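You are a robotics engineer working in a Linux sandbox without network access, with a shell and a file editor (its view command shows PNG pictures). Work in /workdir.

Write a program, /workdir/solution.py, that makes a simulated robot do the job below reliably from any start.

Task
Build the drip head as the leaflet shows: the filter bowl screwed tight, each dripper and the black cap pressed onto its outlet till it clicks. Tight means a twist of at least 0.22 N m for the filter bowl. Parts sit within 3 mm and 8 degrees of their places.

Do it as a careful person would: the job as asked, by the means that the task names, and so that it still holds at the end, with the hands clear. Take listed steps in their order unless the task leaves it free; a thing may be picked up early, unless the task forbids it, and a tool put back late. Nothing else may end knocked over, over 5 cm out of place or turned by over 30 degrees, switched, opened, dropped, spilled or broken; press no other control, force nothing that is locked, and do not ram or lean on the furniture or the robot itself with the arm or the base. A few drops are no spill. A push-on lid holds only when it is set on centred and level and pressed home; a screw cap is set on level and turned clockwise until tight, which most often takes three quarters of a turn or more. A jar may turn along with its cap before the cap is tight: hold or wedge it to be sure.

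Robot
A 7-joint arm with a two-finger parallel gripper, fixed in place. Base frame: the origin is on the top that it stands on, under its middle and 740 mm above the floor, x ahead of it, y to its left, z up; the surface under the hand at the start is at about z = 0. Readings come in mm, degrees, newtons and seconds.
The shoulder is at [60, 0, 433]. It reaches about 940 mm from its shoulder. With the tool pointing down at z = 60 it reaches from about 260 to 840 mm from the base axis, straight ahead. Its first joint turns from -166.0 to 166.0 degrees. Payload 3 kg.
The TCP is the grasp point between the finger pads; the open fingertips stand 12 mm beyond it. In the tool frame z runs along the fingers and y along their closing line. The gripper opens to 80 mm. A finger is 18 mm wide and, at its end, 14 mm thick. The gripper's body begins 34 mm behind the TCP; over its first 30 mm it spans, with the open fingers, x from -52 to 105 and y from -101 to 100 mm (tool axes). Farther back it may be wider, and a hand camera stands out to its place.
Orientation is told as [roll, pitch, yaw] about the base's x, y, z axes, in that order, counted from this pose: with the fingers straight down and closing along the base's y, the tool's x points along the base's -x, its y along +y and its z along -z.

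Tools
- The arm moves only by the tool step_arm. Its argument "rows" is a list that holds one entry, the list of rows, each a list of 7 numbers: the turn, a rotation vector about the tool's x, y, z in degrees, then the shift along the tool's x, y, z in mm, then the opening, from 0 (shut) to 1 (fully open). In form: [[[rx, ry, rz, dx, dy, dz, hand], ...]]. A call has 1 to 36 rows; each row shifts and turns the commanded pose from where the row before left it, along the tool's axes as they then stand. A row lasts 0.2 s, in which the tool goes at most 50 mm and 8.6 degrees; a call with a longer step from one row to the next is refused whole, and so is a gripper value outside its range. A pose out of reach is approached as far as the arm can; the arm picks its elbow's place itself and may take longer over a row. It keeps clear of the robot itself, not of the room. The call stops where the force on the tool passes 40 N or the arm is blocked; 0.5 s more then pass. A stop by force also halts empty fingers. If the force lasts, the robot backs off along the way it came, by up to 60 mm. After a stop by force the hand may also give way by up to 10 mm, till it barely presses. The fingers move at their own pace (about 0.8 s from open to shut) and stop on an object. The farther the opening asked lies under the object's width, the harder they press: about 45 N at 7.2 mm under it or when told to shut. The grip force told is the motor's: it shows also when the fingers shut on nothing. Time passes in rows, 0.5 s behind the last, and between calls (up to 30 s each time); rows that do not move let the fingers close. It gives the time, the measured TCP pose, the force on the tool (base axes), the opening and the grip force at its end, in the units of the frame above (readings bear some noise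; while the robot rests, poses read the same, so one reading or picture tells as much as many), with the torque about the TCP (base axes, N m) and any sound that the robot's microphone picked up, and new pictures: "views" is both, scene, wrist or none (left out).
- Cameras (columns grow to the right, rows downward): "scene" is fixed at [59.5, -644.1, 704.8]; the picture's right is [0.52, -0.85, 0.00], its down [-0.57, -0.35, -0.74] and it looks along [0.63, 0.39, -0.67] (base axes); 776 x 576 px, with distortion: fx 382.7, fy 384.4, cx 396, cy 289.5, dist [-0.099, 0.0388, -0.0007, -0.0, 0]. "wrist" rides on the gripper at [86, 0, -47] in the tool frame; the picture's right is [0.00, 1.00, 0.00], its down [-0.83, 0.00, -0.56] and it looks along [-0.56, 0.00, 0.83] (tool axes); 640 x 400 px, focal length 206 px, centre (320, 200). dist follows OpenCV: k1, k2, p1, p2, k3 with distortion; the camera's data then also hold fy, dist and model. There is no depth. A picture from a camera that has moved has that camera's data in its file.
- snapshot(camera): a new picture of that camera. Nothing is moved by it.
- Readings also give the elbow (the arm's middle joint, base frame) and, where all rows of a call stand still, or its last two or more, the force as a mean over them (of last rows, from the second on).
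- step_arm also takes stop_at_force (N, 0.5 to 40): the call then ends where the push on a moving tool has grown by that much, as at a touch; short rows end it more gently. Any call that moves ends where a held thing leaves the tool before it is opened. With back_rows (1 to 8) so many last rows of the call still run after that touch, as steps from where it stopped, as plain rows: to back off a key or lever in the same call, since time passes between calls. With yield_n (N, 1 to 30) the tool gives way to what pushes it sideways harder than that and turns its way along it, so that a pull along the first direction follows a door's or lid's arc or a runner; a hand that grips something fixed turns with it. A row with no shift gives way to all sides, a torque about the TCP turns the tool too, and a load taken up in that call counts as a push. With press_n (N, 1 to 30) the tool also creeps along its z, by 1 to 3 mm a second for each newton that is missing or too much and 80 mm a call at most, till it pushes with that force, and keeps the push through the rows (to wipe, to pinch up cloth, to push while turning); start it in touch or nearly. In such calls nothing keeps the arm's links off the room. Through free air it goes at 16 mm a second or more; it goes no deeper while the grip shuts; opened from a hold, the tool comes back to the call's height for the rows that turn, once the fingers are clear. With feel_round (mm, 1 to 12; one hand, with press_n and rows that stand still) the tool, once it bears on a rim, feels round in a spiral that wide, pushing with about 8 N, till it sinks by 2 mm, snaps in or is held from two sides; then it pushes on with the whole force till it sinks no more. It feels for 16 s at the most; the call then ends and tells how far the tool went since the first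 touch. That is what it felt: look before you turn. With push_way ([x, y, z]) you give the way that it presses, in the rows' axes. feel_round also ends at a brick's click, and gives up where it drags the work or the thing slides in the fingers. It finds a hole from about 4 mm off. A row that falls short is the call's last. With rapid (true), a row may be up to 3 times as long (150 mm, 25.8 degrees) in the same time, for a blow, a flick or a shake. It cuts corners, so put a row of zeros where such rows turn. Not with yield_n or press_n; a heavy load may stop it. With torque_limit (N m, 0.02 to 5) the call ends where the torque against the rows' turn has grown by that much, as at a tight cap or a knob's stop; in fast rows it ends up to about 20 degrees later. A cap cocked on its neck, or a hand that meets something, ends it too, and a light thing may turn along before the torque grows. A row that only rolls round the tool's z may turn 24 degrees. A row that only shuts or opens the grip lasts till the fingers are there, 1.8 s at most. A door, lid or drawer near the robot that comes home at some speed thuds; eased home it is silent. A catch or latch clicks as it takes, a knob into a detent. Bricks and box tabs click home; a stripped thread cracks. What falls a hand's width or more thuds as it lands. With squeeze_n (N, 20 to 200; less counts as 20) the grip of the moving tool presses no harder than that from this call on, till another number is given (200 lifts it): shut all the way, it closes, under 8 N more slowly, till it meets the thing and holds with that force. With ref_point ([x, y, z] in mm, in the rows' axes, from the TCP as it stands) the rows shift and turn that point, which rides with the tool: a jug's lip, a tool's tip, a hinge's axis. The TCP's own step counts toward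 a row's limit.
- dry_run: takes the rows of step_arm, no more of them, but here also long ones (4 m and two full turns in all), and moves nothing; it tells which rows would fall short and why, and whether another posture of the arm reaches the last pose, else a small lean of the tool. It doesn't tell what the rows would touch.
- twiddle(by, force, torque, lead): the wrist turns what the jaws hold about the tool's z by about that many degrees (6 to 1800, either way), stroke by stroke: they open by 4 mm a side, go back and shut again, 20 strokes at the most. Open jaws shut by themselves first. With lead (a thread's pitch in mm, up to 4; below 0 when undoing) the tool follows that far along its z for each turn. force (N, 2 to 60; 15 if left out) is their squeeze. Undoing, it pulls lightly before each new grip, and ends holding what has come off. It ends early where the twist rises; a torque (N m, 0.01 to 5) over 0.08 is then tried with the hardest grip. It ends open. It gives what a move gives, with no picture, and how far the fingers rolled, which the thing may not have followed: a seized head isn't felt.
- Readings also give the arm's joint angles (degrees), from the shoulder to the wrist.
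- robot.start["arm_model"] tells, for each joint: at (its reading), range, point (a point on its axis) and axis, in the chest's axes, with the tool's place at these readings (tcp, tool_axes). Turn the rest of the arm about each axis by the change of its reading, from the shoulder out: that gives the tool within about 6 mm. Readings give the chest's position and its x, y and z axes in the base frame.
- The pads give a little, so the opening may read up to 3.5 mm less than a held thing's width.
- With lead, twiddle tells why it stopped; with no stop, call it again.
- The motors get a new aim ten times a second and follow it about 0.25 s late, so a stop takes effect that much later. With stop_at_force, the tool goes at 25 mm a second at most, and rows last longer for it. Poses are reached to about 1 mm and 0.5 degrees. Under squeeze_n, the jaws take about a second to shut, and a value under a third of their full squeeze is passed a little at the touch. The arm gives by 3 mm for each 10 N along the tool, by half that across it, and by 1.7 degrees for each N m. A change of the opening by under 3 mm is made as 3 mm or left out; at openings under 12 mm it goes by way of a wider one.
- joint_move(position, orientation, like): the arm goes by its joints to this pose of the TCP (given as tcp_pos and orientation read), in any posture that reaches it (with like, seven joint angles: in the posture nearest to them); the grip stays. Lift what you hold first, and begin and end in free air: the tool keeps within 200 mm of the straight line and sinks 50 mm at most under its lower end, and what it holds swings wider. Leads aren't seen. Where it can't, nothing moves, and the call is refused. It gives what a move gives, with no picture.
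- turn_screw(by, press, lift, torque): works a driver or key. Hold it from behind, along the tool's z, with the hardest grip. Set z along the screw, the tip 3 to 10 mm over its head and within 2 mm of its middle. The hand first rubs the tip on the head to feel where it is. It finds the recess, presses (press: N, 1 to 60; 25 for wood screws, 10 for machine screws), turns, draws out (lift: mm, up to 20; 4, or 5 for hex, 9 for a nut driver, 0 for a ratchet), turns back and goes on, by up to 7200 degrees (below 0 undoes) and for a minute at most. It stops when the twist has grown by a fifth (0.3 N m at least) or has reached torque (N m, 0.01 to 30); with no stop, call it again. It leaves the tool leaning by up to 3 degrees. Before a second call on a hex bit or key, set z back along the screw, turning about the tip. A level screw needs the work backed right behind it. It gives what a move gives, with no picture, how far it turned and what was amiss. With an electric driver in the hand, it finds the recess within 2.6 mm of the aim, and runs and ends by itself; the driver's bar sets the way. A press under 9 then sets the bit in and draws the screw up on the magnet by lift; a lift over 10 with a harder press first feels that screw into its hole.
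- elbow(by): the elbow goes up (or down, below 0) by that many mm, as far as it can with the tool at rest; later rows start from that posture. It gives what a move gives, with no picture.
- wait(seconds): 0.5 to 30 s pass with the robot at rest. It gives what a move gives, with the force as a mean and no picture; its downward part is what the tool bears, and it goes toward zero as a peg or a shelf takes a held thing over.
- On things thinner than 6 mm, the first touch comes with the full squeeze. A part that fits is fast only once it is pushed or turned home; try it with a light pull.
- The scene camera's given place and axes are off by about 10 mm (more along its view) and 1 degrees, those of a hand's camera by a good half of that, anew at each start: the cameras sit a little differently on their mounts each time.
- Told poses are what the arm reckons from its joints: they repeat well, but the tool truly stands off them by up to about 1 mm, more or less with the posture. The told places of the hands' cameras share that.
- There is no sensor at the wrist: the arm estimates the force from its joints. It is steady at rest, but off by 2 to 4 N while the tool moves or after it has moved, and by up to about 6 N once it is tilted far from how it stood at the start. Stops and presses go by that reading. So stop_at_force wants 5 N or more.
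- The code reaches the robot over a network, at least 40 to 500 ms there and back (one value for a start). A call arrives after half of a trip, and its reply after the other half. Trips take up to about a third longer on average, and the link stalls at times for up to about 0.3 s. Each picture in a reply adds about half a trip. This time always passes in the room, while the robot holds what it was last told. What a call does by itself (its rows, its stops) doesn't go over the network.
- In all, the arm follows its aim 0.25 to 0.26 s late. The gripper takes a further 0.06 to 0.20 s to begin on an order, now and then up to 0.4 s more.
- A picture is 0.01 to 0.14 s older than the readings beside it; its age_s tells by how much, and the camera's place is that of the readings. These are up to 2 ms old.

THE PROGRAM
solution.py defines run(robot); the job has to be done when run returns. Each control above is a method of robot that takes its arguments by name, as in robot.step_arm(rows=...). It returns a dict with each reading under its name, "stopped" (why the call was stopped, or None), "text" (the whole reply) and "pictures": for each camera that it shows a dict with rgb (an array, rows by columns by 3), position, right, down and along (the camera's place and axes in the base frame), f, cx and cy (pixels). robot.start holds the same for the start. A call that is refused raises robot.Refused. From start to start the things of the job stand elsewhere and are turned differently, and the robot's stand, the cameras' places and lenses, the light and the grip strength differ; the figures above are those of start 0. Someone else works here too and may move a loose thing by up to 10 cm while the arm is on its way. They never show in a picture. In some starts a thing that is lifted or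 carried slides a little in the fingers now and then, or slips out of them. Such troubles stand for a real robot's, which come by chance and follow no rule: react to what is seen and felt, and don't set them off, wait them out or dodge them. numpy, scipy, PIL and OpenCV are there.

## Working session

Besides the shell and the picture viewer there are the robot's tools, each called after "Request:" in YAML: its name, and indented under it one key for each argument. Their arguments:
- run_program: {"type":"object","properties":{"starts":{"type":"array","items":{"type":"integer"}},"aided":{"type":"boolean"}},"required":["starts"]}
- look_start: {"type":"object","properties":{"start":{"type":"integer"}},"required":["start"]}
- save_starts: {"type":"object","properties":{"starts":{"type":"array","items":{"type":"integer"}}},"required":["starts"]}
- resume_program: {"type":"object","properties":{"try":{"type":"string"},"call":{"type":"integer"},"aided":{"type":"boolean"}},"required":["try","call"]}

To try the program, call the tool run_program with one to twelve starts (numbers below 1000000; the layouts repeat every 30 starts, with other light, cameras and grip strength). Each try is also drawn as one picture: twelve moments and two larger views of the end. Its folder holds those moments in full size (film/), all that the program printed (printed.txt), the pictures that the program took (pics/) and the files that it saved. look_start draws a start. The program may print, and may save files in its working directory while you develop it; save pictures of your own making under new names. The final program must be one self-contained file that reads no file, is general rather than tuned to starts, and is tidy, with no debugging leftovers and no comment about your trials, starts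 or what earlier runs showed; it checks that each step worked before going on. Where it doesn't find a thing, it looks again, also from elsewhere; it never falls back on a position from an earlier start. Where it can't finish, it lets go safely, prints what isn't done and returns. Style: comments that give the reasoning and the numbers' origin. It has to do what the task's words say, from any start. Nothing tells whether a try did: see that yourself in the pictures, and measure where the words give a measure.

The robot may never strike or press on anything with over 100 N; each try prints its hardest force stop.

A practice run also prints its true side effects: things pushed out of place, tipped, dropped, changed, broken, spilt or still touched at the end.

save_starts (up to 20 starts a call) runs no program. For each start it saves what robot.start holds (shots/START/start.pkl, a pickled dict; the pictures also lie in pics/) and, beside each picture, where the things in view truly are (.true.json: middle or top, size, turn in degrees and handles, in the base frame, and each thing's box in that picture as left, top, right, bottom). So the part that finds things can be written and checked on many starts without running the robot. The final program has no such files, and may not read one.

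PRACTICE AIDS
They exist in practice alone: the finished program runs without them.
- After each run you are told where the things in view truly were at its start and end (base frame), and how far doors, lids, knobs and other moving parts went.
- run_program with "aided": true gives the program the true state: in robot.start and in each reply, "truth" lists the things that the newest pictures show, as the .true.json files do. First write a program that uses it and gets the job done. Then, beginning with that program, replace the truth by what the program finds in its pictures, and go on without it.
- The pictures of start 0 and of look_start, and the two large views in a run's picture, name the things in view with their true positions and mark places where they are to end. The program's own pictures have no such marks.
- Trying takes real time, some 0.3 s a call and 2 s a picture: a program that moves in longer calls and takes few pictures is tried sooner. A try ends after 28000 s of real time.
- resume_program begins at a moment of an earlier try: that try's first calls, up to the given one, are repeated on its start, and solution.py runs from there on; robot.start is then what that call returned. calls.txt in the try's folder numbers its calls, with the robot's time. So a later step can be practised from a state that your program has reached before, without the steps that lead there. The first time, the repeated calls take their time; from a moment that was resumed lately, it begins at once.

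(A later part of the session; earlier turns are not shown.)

```bash
cd /workdir; wc -l src/*.py dev/*.py; cat src/a_head.py src/f_arm.py src/g_job.py
```

```text
   174 src/a_head.py
   339 src/b_vision.py
   170 src/c_parts.py
   239 src/d_world.py
   321 src/e_plan.py
    71 src/f_arm.py
    83 src/g_job.py
    50 dev/base.py
     4 dev/build.py
    33 dev/col.py
    21 dev/common.py
    28 dev/dbg.py
    19 dev/e1.py
    18 dev/e2.py
    12 dev/e3.py
     8 dev/e4.py
    94 dev/fitdims.py
    19 dev/mont.py
    47 dev/sim.py
    15 dev/t1.py
    27 dev/t2.py
    11 dev/t3.py
    26 dev/t4.py
    11 dev/t5.py
     9 dev/t6.py
    19 dev/t7.py
     9 dev/t8.py
    19 dev/t9.py
    13 dev/tab.py
    16 dev/up.py
  1925 total
"""Builds the drip head shown on its leaflet, with the hand camera as the only eye.

1. Find the manifold from above, and calibrate the hand camera on it from several sides.
2. Read from the leaflet which colour goes on which outlet.
3. Fit gasket, screen, bowl and the six outlet parts in the leaflet's order. A part that lies on its
   side is first stood up on a free spot: taken with the hand tilted one way, set down tilted the other.

Every grasp, set-down and path is chosen among many candidates by checking a model of the whole arm
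against a model of the bench. Lengths are in mm, angles in degrees, forces in N. The sizes of the
things were measured by fitting their outlines in calibrated pictures, those of the hand by touch.
"""
import itertools
from dataclasses import dataclass

import cv2
import numpy as np
from scipy import ndimage
from scipy.spatial.transform import Rotation

UP = np.array([0.0, 0.0, 1.0])

# The manifold in its own frame: origin on the bench under the neck, x along the outlets, y to the leaflet.
PLATE = ((-65, -35, 0), (295, 35, 6))
BAR = ((0, -15, 0), (286, 15, 36))
INLET = ((-62, -9, 6), (-30, 9, 31))
BOLTS = [(x, y) for x in (-55, 285) for y in (-25, 25)]
DECK = 36.0                                     # top of the bar and of the shoulder round the neck
SHOULDER_R = 31.0
NECK_R, NECK_BORE, NECK_TOP = 22.0, 16.6, 49.5
PEG_R, PEG_TOP = 8.4, 48.0
OUTLETS = 75.0 + 38.0 * np.arange(6)
BARB_R, BARB_TOP = 3.4, 47.3
SIGN_BOARD = ((145, 320, 0), (900, 345, 403))   # stands on the same bench, behind the leaflets
LABEL_Y, LABEL_Z, LABEL_HALF = -25.7, 6.5, 8.0

# A leaflet is a sheet that leans back on a card stand.
SHEET_HALF, SHEET_LENGTH, SHEET_LEAN, STAND_DEPTH = 210.0, 304.0, 30.0, 193.0

# A part is a stack of cylinders (radius, from, to), counted from the face that meets the manifold.
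DRIPPER = ((10.0, 0.0, 20.0), (2.9, 20.0, 29.0))
SHAPES = {
    "gasket": ((28.0, 0.0, 4.0),),
    "screen": ((13.0, 0.0, 62.0),),
    "bowl": ((27.8, 0.0, 24.0), (25.0, 24.0, 66.0), (22.5, 66.0, 70.0)),
    "black": ((10.0, 0.0, 20.0),),
    "blue": DRIPPER, "red": DRIPPER, "yellow": DRIPPER, "green": DRIPPER,
}
KIT = {"bowl": 1, "gasket": 1, "blue": 1, "green": 1, "red": 2, "yellow": 1, "screen": 1, "black": 1}
GASKET_BORE, SCREEN_BORE = 23.0, 9.0
REST_TOP = 10.0                                 # the gasket waits on two wooden rails this high,
RAILS = [((x - 4, -33, 0), (x + 4, 33, REST_TOP)) for x in (-18, 18)]       # square to the manifold

# Hue (middle, half width) and least saturation. The wood has hue 37 and saturation 0.3 to 0.45.
WOOD = (1.16, 1.02, 0.82)                       # its red, green and blue when the paper is white
COLOURS = {
    "red": (1, 14, 0.50), "gasket": (19, 11, 0.55), "yellow": (49, 9, 0.60),
    "green": (125, 35, 0.30), "bowl": (182, 20, 0.35), "blue": (224, 18, 0.45),
}

# The hand camera's nominal place and axes (right, down, along) in the tool frame.
CAMERA_PLACE = np.array([86.3, 0.0, -46.7])
CAMERA_AXES = np.array([[0, 1, 0], [-0.827, 0, -0.5622], [-0.5622, 0, 0.827]]).T
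FINGERTIP = 12.5


class Trouble(Exception):
    """A step did not work out; the caller looks again and tries anew."""


# ---------------------------------------------------------------------------------------------- geometry

def unit(v):
    return v / (np.linalg.norm(v, axis=-1, keepdims=True) + 1e-12)


def wrap(angle):
    return (angle + 180.0) % 360.0 - 180.0


def heading(angle):
    a = np.radians(angle)
    return np.stack([np.cos(a), np.sin(a), np.zeros_like(a)], axis=-1)


def bearing(v):
    return np.degrees(np.arctan2(v[..., 1], v[..., 0]))


def grid(*ranges):
    return np.array(list(itertools.product(*ranges)), float).reshape(-1, len(ranges))


def tool_axes(pose):
    """Axes of poses [x, y, z, yaw, tilt]. The camera looks towards `yaw`; `tilt` turns the hand about
    the fingers' closing line, and above 0 it raises the camera and leans the wrist towards `yaw`."""
    pose = np.asarray(pose, float)
    ahead, tilt = heading(pose[..., 3]), np.radians(pose[..., 4])[..., None]
    x = -ahead * np.cos(tilt) + UP * np.sin(tilt)
    z = -ahead * np.sin(tilt) - UP * np.cos(tilt)
    return np.stack([x, np.cross(z, x), z], axis=-1)


def raised(pose, by):
    return pose + np.array([0, 0, by, 0, 0])


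class Frame:
    """A level frame on the bench."""

    def __init__(self, x, y, yaw, z=0.0):
        self.origin, self.yaw = np.array([x, y, z], float), float(yaw)
        self.axes = np.column_stack([heading(self.yaw), heading(self.yaw + 90.0), UP])

    def to_base(self, points):
        return np.asarray(points, float) @ self.axes.T + self.origin

    def to_local(self, points):
        return (points - self.origin) @ self.axes


@dataclass(eq=False)
class Part:
    kind: str
    foot: np.ndarray        # middle of the face that meets the manifold
    axis: np.ndarray        # points up once the part is fitted
    match: float = 1.0      # how well the picture agreed with the shape, 0 to 1
    clarity: float = 0.0    # how well that picture could tell, 0 to 1

    @property
    def shape(self):
        return SHAPES[self.kind]

    @property
    def middle(self):
        return self.foot + self.axis * self.grip_length / 2

    @property
    def grip_length(self):
        """Length of the thick stretch, without a dripper's nozzle."""
        return max(top for radius, _, top in self.shape if radius > 5)

    @property
    def upright(self):
        return self.axis[2] > 0.95

    def rims(self, count=20):
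        """Points round both ends of each cylinder."""
        ring = circle(self.axis, count)
        return [np.vstack([self.foot + self.axis * h + ring * radius for h in ends])
                for radius, *ends in self.shape]


def circle(axis, count):
    first = unit(np.cross(axis, [0.6, 0.64, 0.48]))
    a = np.arange(count)[:, None] * 2 * np.pi / count
    return np.cos(a) * first + np.sin(a) * np.cross(axis, first)


def box_corners(low, high):
    return grid(*zip(low, high))


def finger_blocks(gap):
    """Corners of each finger's tip and of its slanting shank, in the tool frame."""
    tip = box_corners((-9, 0, -9), (9, 14, FINGERTIP))
    shank = np.vstack([grid((-9, 9), (4, 16), (-9,)), grid((-10.5, 10.5), (0, 27), (-42,))])
    return [(block + [0, gap / 2, 0]) * [1, side, 1] for side in (-1, 1) for block in (tip, shank)]


def sheet_points(leaflet, across, up):
    """Points of a leaflet's face. Its frame has x along the sheet's foot and y to the back."""
    lean = np.radians(SHEET_LEAN)
    across, up = np.broadcast_arrays(np.asarray(across, float), np.asarray(up, float))
    return leaflet.to_base(np.stack([across, up * np.sin(lean), 2 + up * np.cos(lean)], axis=-1))


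# ------------------------------------------------------------------------------------------------ motion

class Arm:
    """Moves the tool through poses [x, y, z, yaw, tilt]. The yaw is not wrapped, so that it tells how far
    the last joint is wound."""

    def __init__(self, robot):
        self.robot = robot
        self.opening = 80.0
        self.note(robot.start)

    def note(self, reply):
        self.reply = reply
        self.axes = Rotation.from_euler("xyz", reply["orientation"], degrees=True).as_matrix() * [-1, 1, -1]
        tcp = np.array(reply["tcp_pos"], float)
        near = bearing(tcp - SHOULDER) - reply["joint angles"][6]
        yaw = near + wrap(bearing(self.axes[:, 1]) - 90 - near)
        self.pose = np.array([*tcp, yaw, np.degrees(np.arcsin(self.axes[2, 0]))])
        self.gap = reply["finger_gap"]
        self.force = np.array(reply["ft_force"], float)
        return reply

    def rows(self, waypoints, step):
        """Rows of at most `step` mm and 7 degrees, with a pause at each corner, as the arm lags 0.25 s."""
        rows, pose, place, axes = [], self.pose, self.pose[:3], self.axes
        for goal in waypoints:
            change = goal - pose
            count = int(max(np.linalg.norm(change[:3]) / step, abs(change[3:]).sum() / 7) + 0.999)
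            if rows and effort(pose, goal) > 1:
                rows.append([0.0] * 6)
            for target in np.linspace(pose, goal, count + 1)[1:] if effort(pose, goal) > 1 or not rows else []:
                turn = Rotation.from_matrix(axes.T @ tool_axes(target)).as_rotvec(degrees=True)
                rows.append([*turn, *((target[:3] - place) @ axes)])
                pose, place, axes = target, target[:3], tool_axes(target)
        return rows or [[0.0] * 6]

    def run(self, rows, **options):
        rows = [[float(value) for value in (*row, self.opening / 80)] for row in rows]
        for start in range(0, len(rows), 36):
            if self.note(self.robot.step_arm(rows=[rows[start:start + 36]], **options))["stopped"]:
                break
        return self.reply

    def move(self, *waypoints, step=40.0):
        """A move through free air; anything that cuts it short is trouble."""
        self.run(self.rows(waypoints, step))
        if self.reply["stopped"] or effort(self.pose, waypoints[-1]) > 15:
            raise Trouble(f"the move ended early: {self.reply['stopped']}")

    def settle(self, goal):
        """Takes out the millimetre by which a move may miss."""
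        for _ in range(3):
            if effort(self.pose, goal) < 0.8:
                break
            self.move(goal)

    def feel(self, goal, force, step=5.0):
        """Moves slowly towards `goal`; tells whether something stopped it."""
        return bool(self.run(self.rows([goal], step), stop_at_force=force)["stopped"])

    def grip(self, opening, **options):
        self.opening = float(np.clip(opening, 0, 80))
        self.run([[0.0] * 6], **options)

    def raise_elbow(self):
        """Turning the hand swings the elbow aside; the model of the arm has it at the top."""
        left = unit(np.cross(UP, self.pose[:3] - HAND_LENGTH * self.axes[:, 2] - SHOULDER))
        if abs((self.reply["elbow"] - SHOULDER) @ left) > 30:
            self.note(self.robot.elbow(by=100))


# ----------------------------------------------------------------------------------------------- the job

class Job:
    SAFE_HEIGHT = 450.0     # over the leaflets and the sign board

    def __init__(self, robot):
        self.robot, self.arm, self.lens = robot, Arm(robot), Lens()
        self.bench = self.order = self.held = None

    def view(self):
        return View(self.robot.snapshot(camera="wrist")["pictures"]["wrist"], self.arm.gap, self.lens)

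    def look(self):
        view = self.view()
        self.bench.observe(view)
        return view

    def travel(self, goal, ignore=None):
        held = None if self.held is None else part_spheres(self.held)
        route = find_route(self.bench, self.arm.pose, goal, max(self.arm.gap, self.arm.opening), ignore, held)
        self.arm.move(*route, step=40.0 if held is None else 30.0)
        self.arm.raise_elbow()

    # --- getting to know the bench

    def view_from_above(self, place, yaw):
        turn = bearing(place - SHOULDER) + 45
        self.arm.move(np.array([*place[:2], self.SAFE_HEIGHT, turn + wrap(yaw - turn), 15.0]))
        return self.view()

    def find_bench(self):
        """Sweeps along the bench, looking down and back, till the manifold and its leaflet are found."""
        self.arm.move(raised(self.arm.pose, max(self.SAFE_HEIGHT - self.arm.pose[2], 0)))
        for radius, angle in itertools.product((660, 560, 740), (30, 0, 60, -30, 90)):
            views = [self.view_from_above(heading(float(angle)) * radius, angle + 180.0)]
            manifold, agreed = find_manifold(views[0])
            if agreed < 120:
                continue
            for x, turn in ((110, 90), (300, 60), (0, 60)):
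                views.append(self.view_from_above(manifold.to_base([x, -50, 0]), manifold.yaw + turn))
                again, agreed = find_manifold(views[-1])
                if x == 110 and agreed > 200:
                    views, manifold = views[1:], again
                manifold, agreed = fit_manifold(views, manifold, (6, 4, 3, 2), True)
            for view in views:
                view.develop()
            leaflets = find_leaflets(views, manifold)
            if agreed > 170 * len(views) and leaflets:
                self.lens.gains = paper_gains(views[0], leaflets[0])
                self.bench = Bench(manifold, leaflets)
                return views
        raise Trouble("the manifold and its leaflet were not found")

    def survey(self):
        """Views from all round tell the camera's mount apart from the manifold's place."""
        views, bench = self.find_bench(), self.bench
        stations = ((115, -45, 225, 90, -30), (270, -70, 170, 90, 10), (20, -70, 170, 90, 10), (110, -30, 140, 0, 10),
                    (40, -30, 130, -90, 25), (220, -30, 130, -90, 25), (120, -40, 150, -160, 10))
        for x, y, z, turn, tilt in stations:
            place = bench.manifold.to_base([x, y, z])
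            middle = bearing(place - SHOULDER) + 45
            pose = np.array([*place, middle + wrap(bench.manifold.yaw + turn - middle), tilt])
            options = np.array([pose + [*(bench.manifold.axes[:, 1] * -back + UP * up), swing, 0]
                                for back, up, swing in itertools.product((0, 40), (0, 40, 100), (0, 25, -25, 50))])
            costs = effort(pose, options) / 10 + penalty(bench.room(options, 80.0) - 10)
            if np.isfinite(costs.min()):
                self.travel(options[costs.argmin()])
                views.append(self.view())
                bench.manifold, _ = fit_manifold(views, bench.manifold, (4, 2), True)
        bench.manifold, _ = fit_manifold(views, bench.manifold, (2, 1.5), True)
        for view in views:
            view.develop()
        bench.leaflets = [fit_leaflet(views, leaflet, (4, 2))[0] for leaflet in bench.leaflets]
        bench.map_top(views)
        for view in views:
            bench.observe(view)
        bench.update_clutter()
        bench.rails = [Solid.box(Frame(*part.foot[:2], bench.manifold.yaw), *rail) for part in bench.loose
                       if part.kind == "gasket" and part.foot[2] > 5 for rail in RAILS]
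        readings = [tuple(order) for order in (read_leaflet(view, bench.leaflets[0]) for view in views) if order]
        self.order = max(readings, key=readings.count) if readings else None
```

```bash
cd /workdir; cat src/d_world.py
```

```text
# -------------------------------------------------------------------------------- models of arm and bench

SHOULDER = np.array([60.0, 0.0, 433.0])
UPPER_ARM, FOREARM, WRIST_OFFSET, HAND_LENGTH = 326.6, 392.8, 88.0, 207.0     # from start["arm_model"]
LAST_JOINT, WRIST_BACK = (-209.0, 119.0), -33.0                              # joint limits, likewise
PLENTY = 30.0           # more room than this is not told apart

# The hand behind its fingers, as spheres [x, y, z, radius] in the tool frame.
HAND = np.vstack([grid((-20, 20), np.linspace(-90, 90, 11), (-47,), (12,)),                 # palm
                  grid((0,), np.linspace(-70, 70, 5), (-72, -120), (33,)),                  # body
                  grid((-43,), (-15, 15), (-53, -73), (11,)),                               # the camera's clamp
                  [(88, -5, -60, 17), (88, 5, -60, 17), (65, 0, -75, 11), (45, 0, -85, 11)],  # camera and stalk
                  [(0, 0, -125, 46), (0, 0, -165, 50), (0, 0, -HAND_LENGTH, 50), (0, 0, -240, 48)]])


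def finger_spheres(gap):
    finger = np.vstack([grid((-9, 0, 9), (0, 14), (FINGERTIP, 2, -8), (0,)),
                        grid((-6, 6), (8, 15), (-19,), (4,)), grid((-6, 6), (8, 20), (-31,), (4,))])
    finger[:, 1] += gap / 2
    return np.vstack([finger, finger * [1, -1, 1, 1]])


def arm_spheres(poses, axes):
    """The forearm and wrist with the elbow at its highest, as centres and radii, and how far (mm, or
    degrees of the last joint) each pose is from being out of reach."""
    fingers = axes[..., 2]
    hand_end = poses[:, :3] - HAND_LENGTH * fingers
    left = unit(np.cross(UP, hand_end - SHOULDER))
    hinge = left = unit(left - fingers * (left * fingers).sum(axis=1, keepdims=True))
    for _ in range(5):      # the wrist's hinge is square to both the fingers and the forearm
        offset = np.cross(fingers, hinge)
        wrist = hand_end - WRIST_OFFSET * offset
        span = np.linalg.norm(wrist - SHOULDER, axis=1, keepdims=True)
        line = (wrist - SHOULDER) / span
        along = np.minimum((UPPER_ARM ** 2 - FOREARM ** 2 + span ** 2) / (2 * span), UPPER_ARM)
        elbow = SHOULDER + line * along + unit(UP - line * line[:, 2:]) * np.sqrt(UPPER_ARM ** 2 - along ** 2)
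        chord = unit(wrist - elbow)
        forearm = unit(chord - 0.215 * unit(UP - chord * chord[:, 2:]))     # its axis passes over the elbow
        square = np.cross(forearm, fingers)
        hinge = unit(square * np.sign((square * left).sum(axis=1, keepdims=True)) + 0.08 * left)
    upper = unit(elbow - SHOULDER)
    upper = unit(upper + 0.261 * unit(UP - upper * upper[:, 2:]))           # and so does the upper arm's
    across = unit(np.cross(UP, line))
    spheres = [(wrist, 55), (wrist + 82 * hinge, 52)] + [(elbow + side * across, 55) for side in (-55, 0, 55)]
    spheres += [(SHOULDER + out * upper, 60) for out in (160, 210, 260)]
    spheres += [(wrist - back * forearm + 85 * hinge, 32) for back in (60, 110)]
    spheres += [(wrist - back * forearm + side * hinge, 56) for back, side in ((170, 40), (230, 0), (300, 0))]
    plain = bearing(hand_end - SHOULDER) - poses[:, 3]
    last = plain + wrap(np.degrees(np.arctan2((offset * axes[..., 1]).sum(axis=1),
                                              -(offset * axes[..., 0]).sum(axis=1))) - plain)
    bend = np.degrees(np.arctan2((offset * forearm).sum(axis=1), (fingers * forearm).sum(axis=1)))
    slack = np.min([UPPER_ARM + FOREARM - 4 - span[:, 0], bend - WRIST_BACK - 8,
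                    last - LAST_JOINT[0] - 10, LAST_JOINT[1] - 10 - last], axis=0)
    return np.stack([centre for centre, _ in spheres], axis=1), np.array([r for _, r in spheres], float), slack


class Solid:
    """A box, or a cylinder along its own z, given by its middle, axes and half sizes."""

    def __init__(self, middle, axes, half, cylinder=False):
        self.middle, self.axes, self.half, self.cylinder = middle, axes, np.array(half, float), cylinder
        self.extent = abs(axes) @ self.half

    @classmethod
    def box(cls, frame, low, high):
        return cls(frame.to_base(np.add(low, high) / 2), frame.axes, np.subtract(high, low) / 2)

    @classmethod
    def rod(cls, foot, axis, radius, low, high):
        axes = np.column_stack([*circle(axis, 4)[:2], axis])
        return cls(foot + axis * (low + high) / 2, axes, (radius, radius, (high - low) / 2), True)

    def corners(self):
        if self.cylinder:
            local = np.vstack([(circle(UP, 16) + end * UP) * self.half for end in (-1, 1)])
        else:
            local = box_corners(-self.half, self.half)
        return local @ self.axes.T + self.middle

    def distance(self, points):
        local = abs((points - self.middle) @ self.axes)
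        if self.cylinder:
            beyond = np.stack([np.hypot(local[..., 0], local[..., 1]), local[..., 2]], axis=-1) - self.half[1:]
        else:
            beyond = local - self.half
        return np.linalg.norm(np.maximum(beyond, 0), axis=-1) + np.minimum(beyond.max(axis=-1), 0)


def part_solids(part):
    return [Solid.rod(part.foot, part.axis, *cylinder) for cylinder in part.shape]


def manifold_solids(frame):
    solids = [Solid.box(frame, *box) for box in (PLATE, BAR, INLET)]
    solids += [Solid.rod(frame.origin, UP, SHOULDER_R, 0, DECK), Solid.rod(frame.origin, UP, NECK_R, 0, NECK_TOP)]
    solids += [Solid.rod(frame.to_base([x, y, 0]), UP, 7.5, 0, 13) for x, y in BOLTS]
    return solids + [Solid.rod(frame.to_base([x, 0, 0]), UP, BARB_R + 1, 0, BARB_TOP) for x in OUTLETS]


def leaflet_solids(leaflet):
    """The sheet, as the face of a leaning block, and the back of its stand."""
    axes = leaflet.axes @ Rotation.from_euler("x", -SHEET_LEAN, degrees=True).as_matrix()
    middle = sheet_points(leaflet, 0, SHEET_LENGTH / 2) + axes[:, 1] * 50
    return [Solid(middle, axes, (SHEET_HALF + 2, 52, SHEET_LENGTH / 2 + 2)),
            Solid.box(leaflet, (-SHEET_HALF, 110, 0), (SHEET_HALF, STAND_DEPTH, 150))]


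def nearest(solids, points, radii=0.0, most=PLENTY):
    """Distance of spheres from the nearest solid, up to `most`."""
    flat, radii = points.reshape(-1, 3), np.broadcast_to(radii, points.shape[:-1]).ravel()
    result, reach = np.full(len(flat), most), radii + most
    x, y, z = np.ascontiguousarray(flat.T)
    for solid in solids:
        near = np.flatnonzero(abs(y - solid.middle[1]) < reach + solid.extent[1])
        near = near[(z[near] - solid.middle[2] < reach[near] + solid.extent[2])
                    & (abs(x[near] - solid.middle[0]) < reach[near] + solid.extent[0])]
        result[near] = np.minimum(result[near], solid.distance(flat[near]) - radii[near])
    return result.reshape(points.shape[:-1])


class Bench:
    """What is known to stand on the bench."""

    CELL = 4.0

    def __init__(self, manifold, leaflets):
        self.manifold, self.leaflets = manifold, leaflets
        self.loose, self.fitted, self.clutter, self.rails = [], [], [], []
        self.outline = self.cells = self.heights = None

    def fixtures(self):
        return manifold_solids(self.manifold) + [solid for part in self.fitted for solid in part_solids(part)]

    def sheets(self):
        return [solid for leaflet in self.leaflets for solid in leaflet_solids(leaflet)]

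    def obstacles(self, ignore=None):
        return (self.fixtures() + self.sheets() + self.clutter + self.rails + [Solid.box(self.manifold, *SIGN_BOARD)]
                + [solid for part in self.loose if part is not ignore for solid in part_solids(part)])

    def room(self, poses, gap, ignore=None, held=None):
        """For each pose the clearance of the fingers, that of the hand with the spheres `held` (tool frame),
        that of the arm, and the slack of the reach. The arm's posture is known less well: its room counts half."""
        poses = np.atleast_2d(poses)
        axes = tool_axes(poses)
        centres, radii, slack = arm_spheres(poses, axes)
        room, able = np.tile(np.minimum(slack, PLENTY)[:, None], 4), slack > -20
        if able.any():
            solids = self.obstacles(ignore)
            hand = HAND if held is None else np.vstack([HAND, held])
            for column, spheres in enumerate((finger_spheres(gap), hand)):
                points = spheres[:, :3] @ axes[able].transpose(0, 2, 1) + poses[able, None, :3]
                room[able, column] = nearest(solids, points, spheres[:, 3]).min(axis=1)
            room[able, 2] = nearest(solids, centres[able], radii, 2 * PLENTY).min(axis=1) / 2 + 2
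        return room

    def inside(self, points):
        """How far points lie inside the bench's edge."""
        return np.array([cv2.pointPolygonTest(self.outline, tuple(point[:2]), True) for point in np.atleast_2d(points)])

    def backdrop(self, view):
        """Mask of the manifold, the leaflets and the room beyond the bench."""
        mask = view.paint([solid.corners() for solid in self.fixtures() + self.sheets()], 2)
        corners = np.column_stack([self.outline[:, 0], np.zeros(len(self.outline))])
        return mask | ~view.paint([np.linspace(corners, np.roll(corners, 1, axis=0), 30).reshape(-1, 3)])

    def map_top(self, views):
        """Finds the bench's outline, and the height of whatever else is on it: a point is taken unless some
        views see bare wood through it."""
        x, y = np.meshgrid(np.arange(-320.0, 720.0, self.CELL), np.arange(-380.0, 160.0, self.CELL), indexing="ij")
        self.cells = self.manifold.to_base(np.dstack([x, y, 0 * x]))

        def votes(level, unknown):
            seen = np.array([view.sample(np.where(unknown(view), np.nan, view.likeness("wood")),
                                         view.project(self.cells + UP * level), np.nan) for view in views])
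            return (seen > 0.5).sum(axis=0), (seen <= 0.5).sum(axis=0)

        bare, other = votes(0.0, View.fingers)
        labels = ndimage.label(ndimage.binary_opening((bare > 2 * other) & (bare > 1), iterations=2))[0]
        top = labels == np.bincount(labels[labels > 0]).argmax()
        self.outline = cv2.convexHull(np.float32(self.cells[top][:, :2]))
        unknown = {view: view.fingers() | self.backdrop(view) for view in views}
        allowed = (nearest(self.fixtures() + self.sheets(), self.cells) > 14) & (y < 70)
        self.heights = np.zeros(x.shape)
        for level in np.arange(0.0, 60.0, 6.0):
            bare, other = votes(level, unknown.get)
            # Things on wooden rests begin above the bench; higher up only what is supported counts.
            self.heights[allowed & (other > 3 * bare) & (other > 2) & ((level < 20) | (self.heights > level))] = level + 8

    def update_clutter(self):
        """Boxes round what is on the bench and is none of the parts."""
        if self.heights is not None:
            solids = [solid for part in self.loose for solid in part_solids(part)]
            self.heights[nearest(solids, self.cells + UP * 12) < 9] = 0
            labels, count = ndimage.label(ndimage.binary_opening(self.heights > 0, np.ones((3, 3))))
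            self.clutter = []
            for blob in (labels == label for label in range(1, count + 1)):
                middle, size, angle = cv2.minAreaRect(np.float32(self.cells[blob][:, :2]))
                half = np.array(size) / 2 + self.CELL / 2
                self.clutter.append(Solid.box(Frame(*middle, angle), (*-half, 0), (*half, self.heights[blob].max())))

    def plausible(self, place):
        """Whether a loose part can lie there: on the bench near the manifold, and not inside something."""
        x = self.manifold.to_local(place)[0]
        return x < 540 and self.inside(place)[0] > -12 and nearest(self.fixtures() + self.sheets(), place[None])[0] > 1

    def observe(self, view, held=None):
        """Brings the list of loose parts up to date with a view."""
        hidden = view.fingers() | view.paint(held.rims() if held else [], 4)
        covered, found = self.backdrop(view) | hidden, []
        for kind, count in KIT.items():
            count -= sum(part.kind == kind for part in self.fitted + ([held] if held else []))
            known = [part for part in self.loose if part.kind == kind]
            seen = self.search(view, kind, known, found, covered, hidden) if count else []
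            for old in known:
                same = [part for part in seen if np.linalg.norm(part.middle - old.middle) < 18]
                if same and trust(old) > trust(same[0]) + 0.1 and np.linalg.norm(same[0].middle - old.middle) < 8:
                    seen[seen.index(same[0])] = old
                elif not same and not (in_sight(view, old, hidden) and trust_in(view, old) > 0.8 * old.clarity):
                    seen.append(old)
            # Of look-alikes only the best are kept; the others stay clutter.
            for part in sorted(seen, key=lambda part: -part.match - 0.2 * part.clarity)[:count]:
                found.append(part)
                covered = covered | view.paint(part.rims(), 1)
        self.loose = found

    def search(self, view, kind, known, others, covered, hidden):
        seen = []
        places = [part.middle for part in known if in_sight(view, part, hidden)]
        for place in places + list(seeds(view, kind, hidden if kind in COLOURS else covered)):
            if (self.plausible(place) and np.linalg.norm(place - view.place) < 540
                    and all(np.linalg.norm(place - part.middle) > 12 for part in seen + others)):
                part = fit_part(view, kind, place, covered, hidden)
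                if (part is not None and part.match > 0.55 and self.plausible(part.middle)
                        and all(np.linalg.norm(part.middle - other.middle) > 14 for other in seen + others)):
                    seen.append(part)
        return seen
```

```bash
cd /workdir; cat src/e_plan.py
```

```text
# ---------------------------------------------------------------------------------------------- planning

def width(kind):
    """The width of a part where it is gripped."""
    return 2 * SHAPES[kind][1 if kind == "bowl" else 0][0]


def lowest_tcp(tilt):
    """The height at which a tilted hand, by its fingertips, camera or clamp, comes to 1 mm off the bench."""
    t = np.radians(tilt)
    corners = np.array([(-9, FINGERTIP), (9, FINGERTIP), (-52, -45), (95, -48), (105, -62)])
    return 1.0 + np.max([z * np.cos(t) - x * np.sin(t) for x, z in corners], axis=0)


def yaws_at(point, step=15.0):
    """The hand's yaws that the last joint allows at a place."""
    return bearing(point - SHOULDER) + np.arange(-105.0, 200.0, step)


def poses_at(point, yaws, tilts):
    turns = grid(yaws, tilts)
    return np.hstack([np.tile(point, (len(turns), 1)), turns])


def in_tool(part, pose):
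    """The part in the frame of the tool that grips it there."""
    axes = tool_axes(pose)
    return Part(part.kind, (part.foot - pose[:3]) @ axes, part.axis @ axes)


def in_base(held, pose):
    axes = tool_axes(pose)
    return Part(held.kind, axes @ held.foot + pose[:3], axes @ held.axis)


def part_spheres(part):
    points = np.vstack(part.rims(10) + [part.middle + circle(part.axis, 10) * width(part.kind) / 2])
    return np.column_stack([points, np.zeros(len(points))])


def effort(start, goals):
    """A rough measure of the way between poses, in mm."""
    change = abs(goals - start)
    return np.linalg.norm(change[..., :3], axis=-1) + 2 * change[..., 3] + 2 * change[..., 4]


def penalty(room):
    """Costs rise steeply as the room shrinks; under 1.5 mm, the error of the model, a pose is ruled out."""
    return np.where(room > 1.5, (200 / np.clip(room, 1.5, 20) - 10) * [0.4, 1, 1, 0.6], np.inf).sum(axis=-1)


def cheapest(costs, extra, batch=150, most=3000):
    """The index and the total of the cheapest candidate. `extra(indices)` gives the costs that take long
    to compute; they are asked for only while they can matter."""
    order = np.argsort(costs)[:most]
    best, least = None, np.inf
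    for indices in (order[start:start + batch] for start in range(0, len(order), batch)):
        if costs[indices[0]] >= least - 1:
            break
        totals = costs[indices] + extra(indices)
        if totals.min() < least:
            best, least = indices[totals.argmin()], totals.min()
    return best, least


def line(start, goal, step=20.0):
    return np.linspace(start, goal, int(effort(start, goal) / step) + 2)


def find_route(bench, start, goal, gap, ignore=None, held=None):
    """Waypoints from one free pose to another: straight up, across, straight down. The hand turns either
    on the way or at one place of it. Low routes come first, as a part that slips then falls least."""
    x = bench.manifold.to_local((start[:3] + goal[:3]) / 2)[0]
    open_bench = bench.manifold.to_base([np.clip(x, -50, 300), -90, 0])
    ways = [[start, goal]]
    for place, keep in itertools.product((start[:3], goal[:3], (start[:3] + goal[:3]) / 2, open_bench), (1, 0)):
        ways.append([start, *(np.array([*place, end[3], end[4] * keep]) for end in (start, goal)), goal])
    routes = [(way, max(start[2], goal[2]) + lift) for way in ways for lift in (0, 20, 45, 80, 130, 200, 300)]
    routes = [np.array([start, *([*pose[:2], level, *pose[3:]] for pose in way), goal]) for way, level in routes]
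    routes.sort(key=lambda route: effort(route[:-1], route[1:]).sum() + (0 if held is None else 4) * route[1, 2])
    ends = bench.room(np.array([start, goal]), gap, ignore, held)
    best, most = None, 0.0
    for route in routes:
        poses = np.vstack([line(a, b) for a, b in zip(route, route[1:])])
        # Near its ends a route cannot have more room than they have.
        wanted = np.min([room - 1 + effort(end, poses)[:, None] / 12 for room, end in zip(ends, (start, goal))], axis=0)
        spare = (bench.room(poses, gap, ignore, held) - np.minimum(wanted, [16, 16, 16, 8])).min()
        if spare >= 0:
            return route[1:]
        if best is None or spare > most:
            best, most = route, spare
    if most < -10:
        raise Trouble("no clear route")
    return best[1:]


def find_lookout(bench, start, point, gap, distance, avoid=()):
    """A pose whose camera sees `point` from steeply above, past the fingers, and not from a place to avoid."""
    leans = [UP] + [unit(UP + heading(angle) * 0.4) for angle in np.arange(0.0, 360.0, 60.0)]
    eyes = np.array([point + lean * distance * farther for lean in leans for farther in (1.0, 1.3, 1.7)])
    poses = np.vstack([poses_at(eye, yaws_at(point, 30.0), (-15, 0, 15, 30)) for eye in eyes])
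    eyes, axes = poses[:, :3].copy(), tool_axes(poses)
    poses[:, :3] -= axes @ CAMERA_PLACE
    sight = unit(point - eyes)
    right, down, _ = np.einsum("ni,nij->jn", sight, axes @ CAMERA_AXES)
    screened = nearest(bench.fixtures() + bench.sheets(), point + (eyes - point)[:, None] * np.linspace(0.1, 1, 16)[:, None])
    costs = (effort(start, poses) / 40 + np.linalg.norm(eyes - point, axis=1) / 8 + 100 * (1 + sight[:, 2])
             + 20 * np.hypot(right, down + 0.2) + 40 * (screened.min(axis=1) < 12)
             + 100 * sum(np.linalg.norm(eyes - place, axis=1) < 60 for place in avoid))
    costs[(down < -0.6) | (down > 0.1)] = np.inf
    index, _ = cheapest(costs, lambda i: 2 * penalty(bench.room(poses[i], gap) - 10))
    if index is None:
        raise Trouble("no place to look from")
    return poses[index]


@dataclass
class Move:
    """One pick and one set-down."""
    grasp: np.ndarray
    gap: float
    put: np.ndarray
    cost: float
    mounts: bool = False


def openings(kind):
    """Openings for the approach with their costs: the wider, the more error is forgiven."""
    return [(width(kind) + 14, 0.0), (width(kind) + 6, 12.0)]


def grasp_costs(bench, part, grasps, gaps=None):
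    """The cost of each grasp, and its best opening."""
    gaps = gaps or openings(part.kind)
    costs = np.array([penalty(bench.room(grasps, gap, part)) + cost for gap, cost in gaps])
    return costs.min(axis=0), np.array([gap for gap, _ in gaps])[costs.argmin(axis=0)]


def grip_height(kind):
    """How far from its foot a part is gripped. The fingertips then stay off the manifold, and the palm,
    34 mm behind the TCP, off the part."""
    return {"gasket": FINGERTIP - 1.0, "screen": 46.0, "bowl": 54.0}.get(kind, 16.0)


def upright_grasps(bench, part):
    """Grasps of a part that stands on either end."""
    height = part.middle[2] - part.grip_length / 2 + grip_height(part.kind)
    yaws, tilts = yaws_at(part.foot), (0, 10, -10, 20, -20, 30, -30, 40)
    if part.kind == "gasket":       # only a level hand holds the thin ring, and the fingers must miss the rails
        tilts = (0, 5, 10)
    grasps = poses_at([*part.middle[:2], height], yaws, tilts)
    grasps[:, 2] = np.maximum(height, lowest_tcp(grasps[:, 4]))
    return grasps[grasps[:, 2] < height + 3]


def plan_mount(bench, start, part, seat):
    """Takes an upright part to its seat, with the one tilt that suits both places best."""
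    grasps = upright_grasps(bench, part)
    if part.kind == "bowl":         # it is screwed on about the fingers' axis
        grasps = grasps[grasps[:, 4] == 0]
    costs, gaps = grasp_costs(bench, part, grasps)
    puts = poses_at(seat + UP * grip_height(part.kind), yaws_at(seat), np.unique(grasps[:, 4]))
    put_costs = penalty(bench.room(puts, width(part.kind) + 10, part) + [3, 0, 0, 0])
    put_costs -= np.min(put_costs, initial=1e3)
    totals = ((costs + effort(start, grasps) / 100 + abs(grasps[:, 4]) * 0.4)[:, None] + put_costs
              + effort(grasps[:, None], puts) / 50 + np.where(grasps[:, None, 4] == puts[:, 4], 0, np.inf))
    i, j = np.unravel_index(totals.argmin(), totals.shape)
    return Move(grasps[i], gaps[i], puts[j], totals[i, j], mounts=True)


def free_spots(bench, part):
    """Places to set a part down, with their costs: far from other things and from the bench's edge, in easy
    reach, and near where it is."""
    spots = bench.manifold.to_base(grid(range(-140, 420, 28), range(-225, -50, 25), (0,)))
    clear = np.full(len(spots), 100.0)
    for solid in bench.obstacles(part):
        clear = np.minimum(clear, solid.distance(spots + UP * 8) - part.shape[0][0])
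    edge = bench.inside(spots) - part.shape[0][0]
    reach = np.hypot(*(spots - SHOULDER)[:, :2].T)
    costs = (np.maximum(60 - clear, 0) / 2 + np.maximum(90 - edge, 0) / 3 + np.maximum(reach - 660, 0) / 8
             + np.linalg.norm(spots - part.middle, axis=1) / 40)
    good = np.flatnonzero((clear > 20) & (edge > 35) & (reach < 745))
    good = good[np.argsort(costs[good])]
    return spots[good], costs[good]


def set_down(held, spot, yaw, tilt):
    """The pose that sets the held part on the bench at `spot`, and the height from which it is left to fall."""
    pose = np.array([0, 0, 0, yaw, tilt], float)
    part = in_base(held, pose)
    pose[:3] = resting(part.kind, spot, part.axis).foot - part.foot
    fall = max(lowest_tcp(tilt) - pose[2], 0)
    return raised(pose, fall), fall


def plan_put(bench, part, grasp, tilts, spots, spot_costs, yaws=None):
    """The cheapest set-down among the spots for each (tilt, cost); `yaws` may name one yaw for each spot."""
    held = in_tool(part, grasp)
    puts, costs = [], []
    for tilt, cost in tilts:
        over_origin, fall = set_down(held, np.zeros(3), 0.0, tilt)
        if yaws is None:
            index, turn = grid(range(len(spots)), np.arange(-105.0, 200.0, 20.0)).T
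            index = index.astype(int)
            yaw = bearing(spots[index] - SHOULDER) + turn
        else:
            index, yaw = np.tile(np.arange(len(spots)), 3), np.concatenate([yaws - 360, yaws, yaws + 360])
        place = spots[index] + heading(yaw) * over_origin[0] + heading(yaw + 90) * over_origin[1] + UP * over_origin[2]
        puts.append(np.column_stack([place, yaw, np.full(len(yaw), tilt)]))
        costs.append(spot_costs[index] + cost + 3 * fall + effort(grasp, puts[-1]) / 60)
    puts, costs = np.vstack(puts), np.concatenate(costs)
    costs[arm_spheres(puts, tool_axes(puts))[2] < 5] = np.inf
    index, cost = cheapest(costs, lambda i: penalty(bench.room(puts[i], width(part.kind) + 10, part) - 2))
    return (None if index is None else puts[index]), cost


def lying_grasps(part, along, tilts, skews=(0.0,)):
    """Grasps of a lying part, `along` its axis from the foot, with the jaws square to it but for a skew."""
    point = part.foot + part.axis * along
    yaws = (bearing(part.axis) + np.arange(-540.0, 541.0, 180.0)[:, None] + skews).ravel()
    grasps = poses_at(point, yaws[abs(yaws - bearing(point - SHOULDER) - 45) < 170], tilts)
    grasps[:, 2] = np.maximum(point[2], lowest_tcp(grasps[:, 4]))
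    return grasps[grasps[:, 2] < point[2] + 7]


def raising_grasps(part):
    """Grasps with the wrist leaning over the part's top end, from which it can be turned upright."""
    grasps = lying_grasps(part, grip_height(part.kind) + 0.5, (35, 40, 45, 50, -34, -40))
    return grasps[heading(grasps[:, 3]) @ part.axis * grasps[:, 4] > 0]


def turned_tilts(part, grasp, goal):
    """Tilts that bring the part's axis to within 20 degrees of the elevation `goal`, with their costs; a part
    that leans less than that settles by itself. A tall one tips over sooner."""
    tilts = np.arange(-54.0, 53.0, 2.0)
    axis = tool_axes(poses_at(np.zeros(3), [0.0], tilts)) @ in_tool(part, grasp).axis
    lean = abs(np.degrees(np.arcsin(np.clip(axis[:, 2], -1, 1))) - goal) * part.grip_length / width(part.kind)
    costs = lean * 0.7 + np.maximum(tilts - 46, 0) + 3 * np.maximum(lowest_tcp(tilts) - grip_height(part.kind), 0)
    return [(tilts[i], lean[i] * 0.7) for i in np.argsort(costs)[:5:2] if lean[i] < 20]


def plan_turn(bench, start, part, grasps, goal):
    """Picks a part and sets it down with its axis at the elevation `goal`."""
    best = Move(None, 0, None, np.inf)
    spots, spot_costs = free_spots(bench, part)
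    if len(grasps) and len(spots):
        costs, gaps = grasp_costs(bench, part, grasps)
        costs = costs + effort(start, grasps) / 100
        for i in np.argsort(costs)[:5]:
            tilts = turned_tilts(part, grasps[i], goal)
            if tilts and costs[i] < best.cost:
                put, cost = plan_put(bench, part, grasps[i], tilts, spots[:40], spot_costs[:40])
                if costs[i] + cost < best.cost:
                    best = Move(grasps[i], gaps[i], put, costs[i] + cost)
    return best


def plan_shift(bench, start, part):
    """Carries a part that is cramped, far away or badly turned to where the next move will be easy."""
    best = Move(None, 0, None, np.inf)
    spots, spot_costs = free_spots(bench, part)
    yaws = None
    if abs(part.axis[2]) > 0.5:
        grasps = upright_grasps(bench, part)
        costs, gaps = grasp_costs(bench, part, grasps)
    else:
        # Jaws that come askew turn the part square or take it by its ends; either serves to move it.
        skews = (0.0,) if part.grip_length > 30 else (0.0, -15.0, 15.0, -30.0, 30.0, 90.0, 75.0, 105.0, 45.0, -45.0)
        along = part.grip_length / 2 + 2
        grasps = lying_grasps(part, along, (0, 10, -10, 20, -20, 30, -30, 38, 45), skews)
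        skew = abs(wrap(2 * (grasps[:, 3] - bearing(part.axis))) / 2)
        costs, gaps = grasp_costs(bench, part, grasps)
        askew = skew > 20
        if askew.any():
            costs[askew], gaps[askew] = grasp_costs(bench, part, grasps[askew], [(46.0, 0.0), (40.0, 12.0)])
        costs += np.interp(skew, (0, 15, 30, 45, 75, 90), (0, 12, 40, 80, 60, 50))
        spots, spot_costs, yaws = raising_places(bench, part, spots[:30], spot_costs[:30])
    costs = costs + effort(start, grasps) / 100 + abs(grasps[:, 4]) * 0.2
    for i in np.argsort(costs)[:4]:
        if costs[i] < best.cost and len(spots):
            turn = None if yaws is None else wrap(yaws + 90 * np.round((grasps[i, 3] - bearing(part.axis)) / 90))
            put, cost = plan_put(bench, part, grasps[i], [(grasps[i, 4], 0.0)], spots, spot_costs, turn)
            if costs[i] + cost < best.cost:
                best = Move(grasps[i], gaps[i], put, costs[i] + cost)
    return best


def raising_places(bench, part, spots, spot_costs):
    """Spots and headings at which a lying part can be taken to raise it, even if it ends 10 degrees off."""
    headings = np.arange(0.0, 360.0, 10.0)
    places, costs = [], []
    for spot, spot_cost in zip(spots, spot_costs):
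        yaws = bearing(spot - SHOULDER) + 45 + wrap(headings - bearing(spot - SHOULDER) - 45)
        grasps = poses_at(spot + UP * max(part.middle[2], lowest_tcp(45.0)), yaws, (45,))
        grasps[:, :3] += heading(yaws) * (grip_height(part.kind) - part.grip_length / 2)
        room = bench.room(grasps, width(part.kind) + 14, part)
        cost = penalty(np.min([room, np.roll(room, 1), np.roll(room, -1)], axis=0) - 3) + spot_cost
        places += [(*spot, angle) for angle in headings[np.isfinite(cost)]]
        costs += list(cost[np.isfinite(cost)])
    places = np.reshape(places, (-1, 4))
    return places[:, :3], np.array(costs), places[:, 3]


def plan_move(bench, start, part, seat, shifts):
    """The next move for a part. A detour counts as 35, and more with each one already made."""
    if part.upright:
        move = plan_mount(bench, start, part, seat)
    elif part.axis[2] < -0.5:
        move = plan_turn(bench, start, part, upright_grasps(bench, part), 0.0)
    else:
        move = plan_turn(bench, start, part, raising_grasps(part), 90.0)
    detour = 35.0 * (1 + 2 * shifts)
    if move.cost > detour + 15:
        shift = plan_shift(bench, start, part)
        if shift.cost + detour < move.cost:
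            move = shift
    if not np.isfinite(move.cost):
        raise Trouble(f"no way to take the {part.kind} part")
    return move
```

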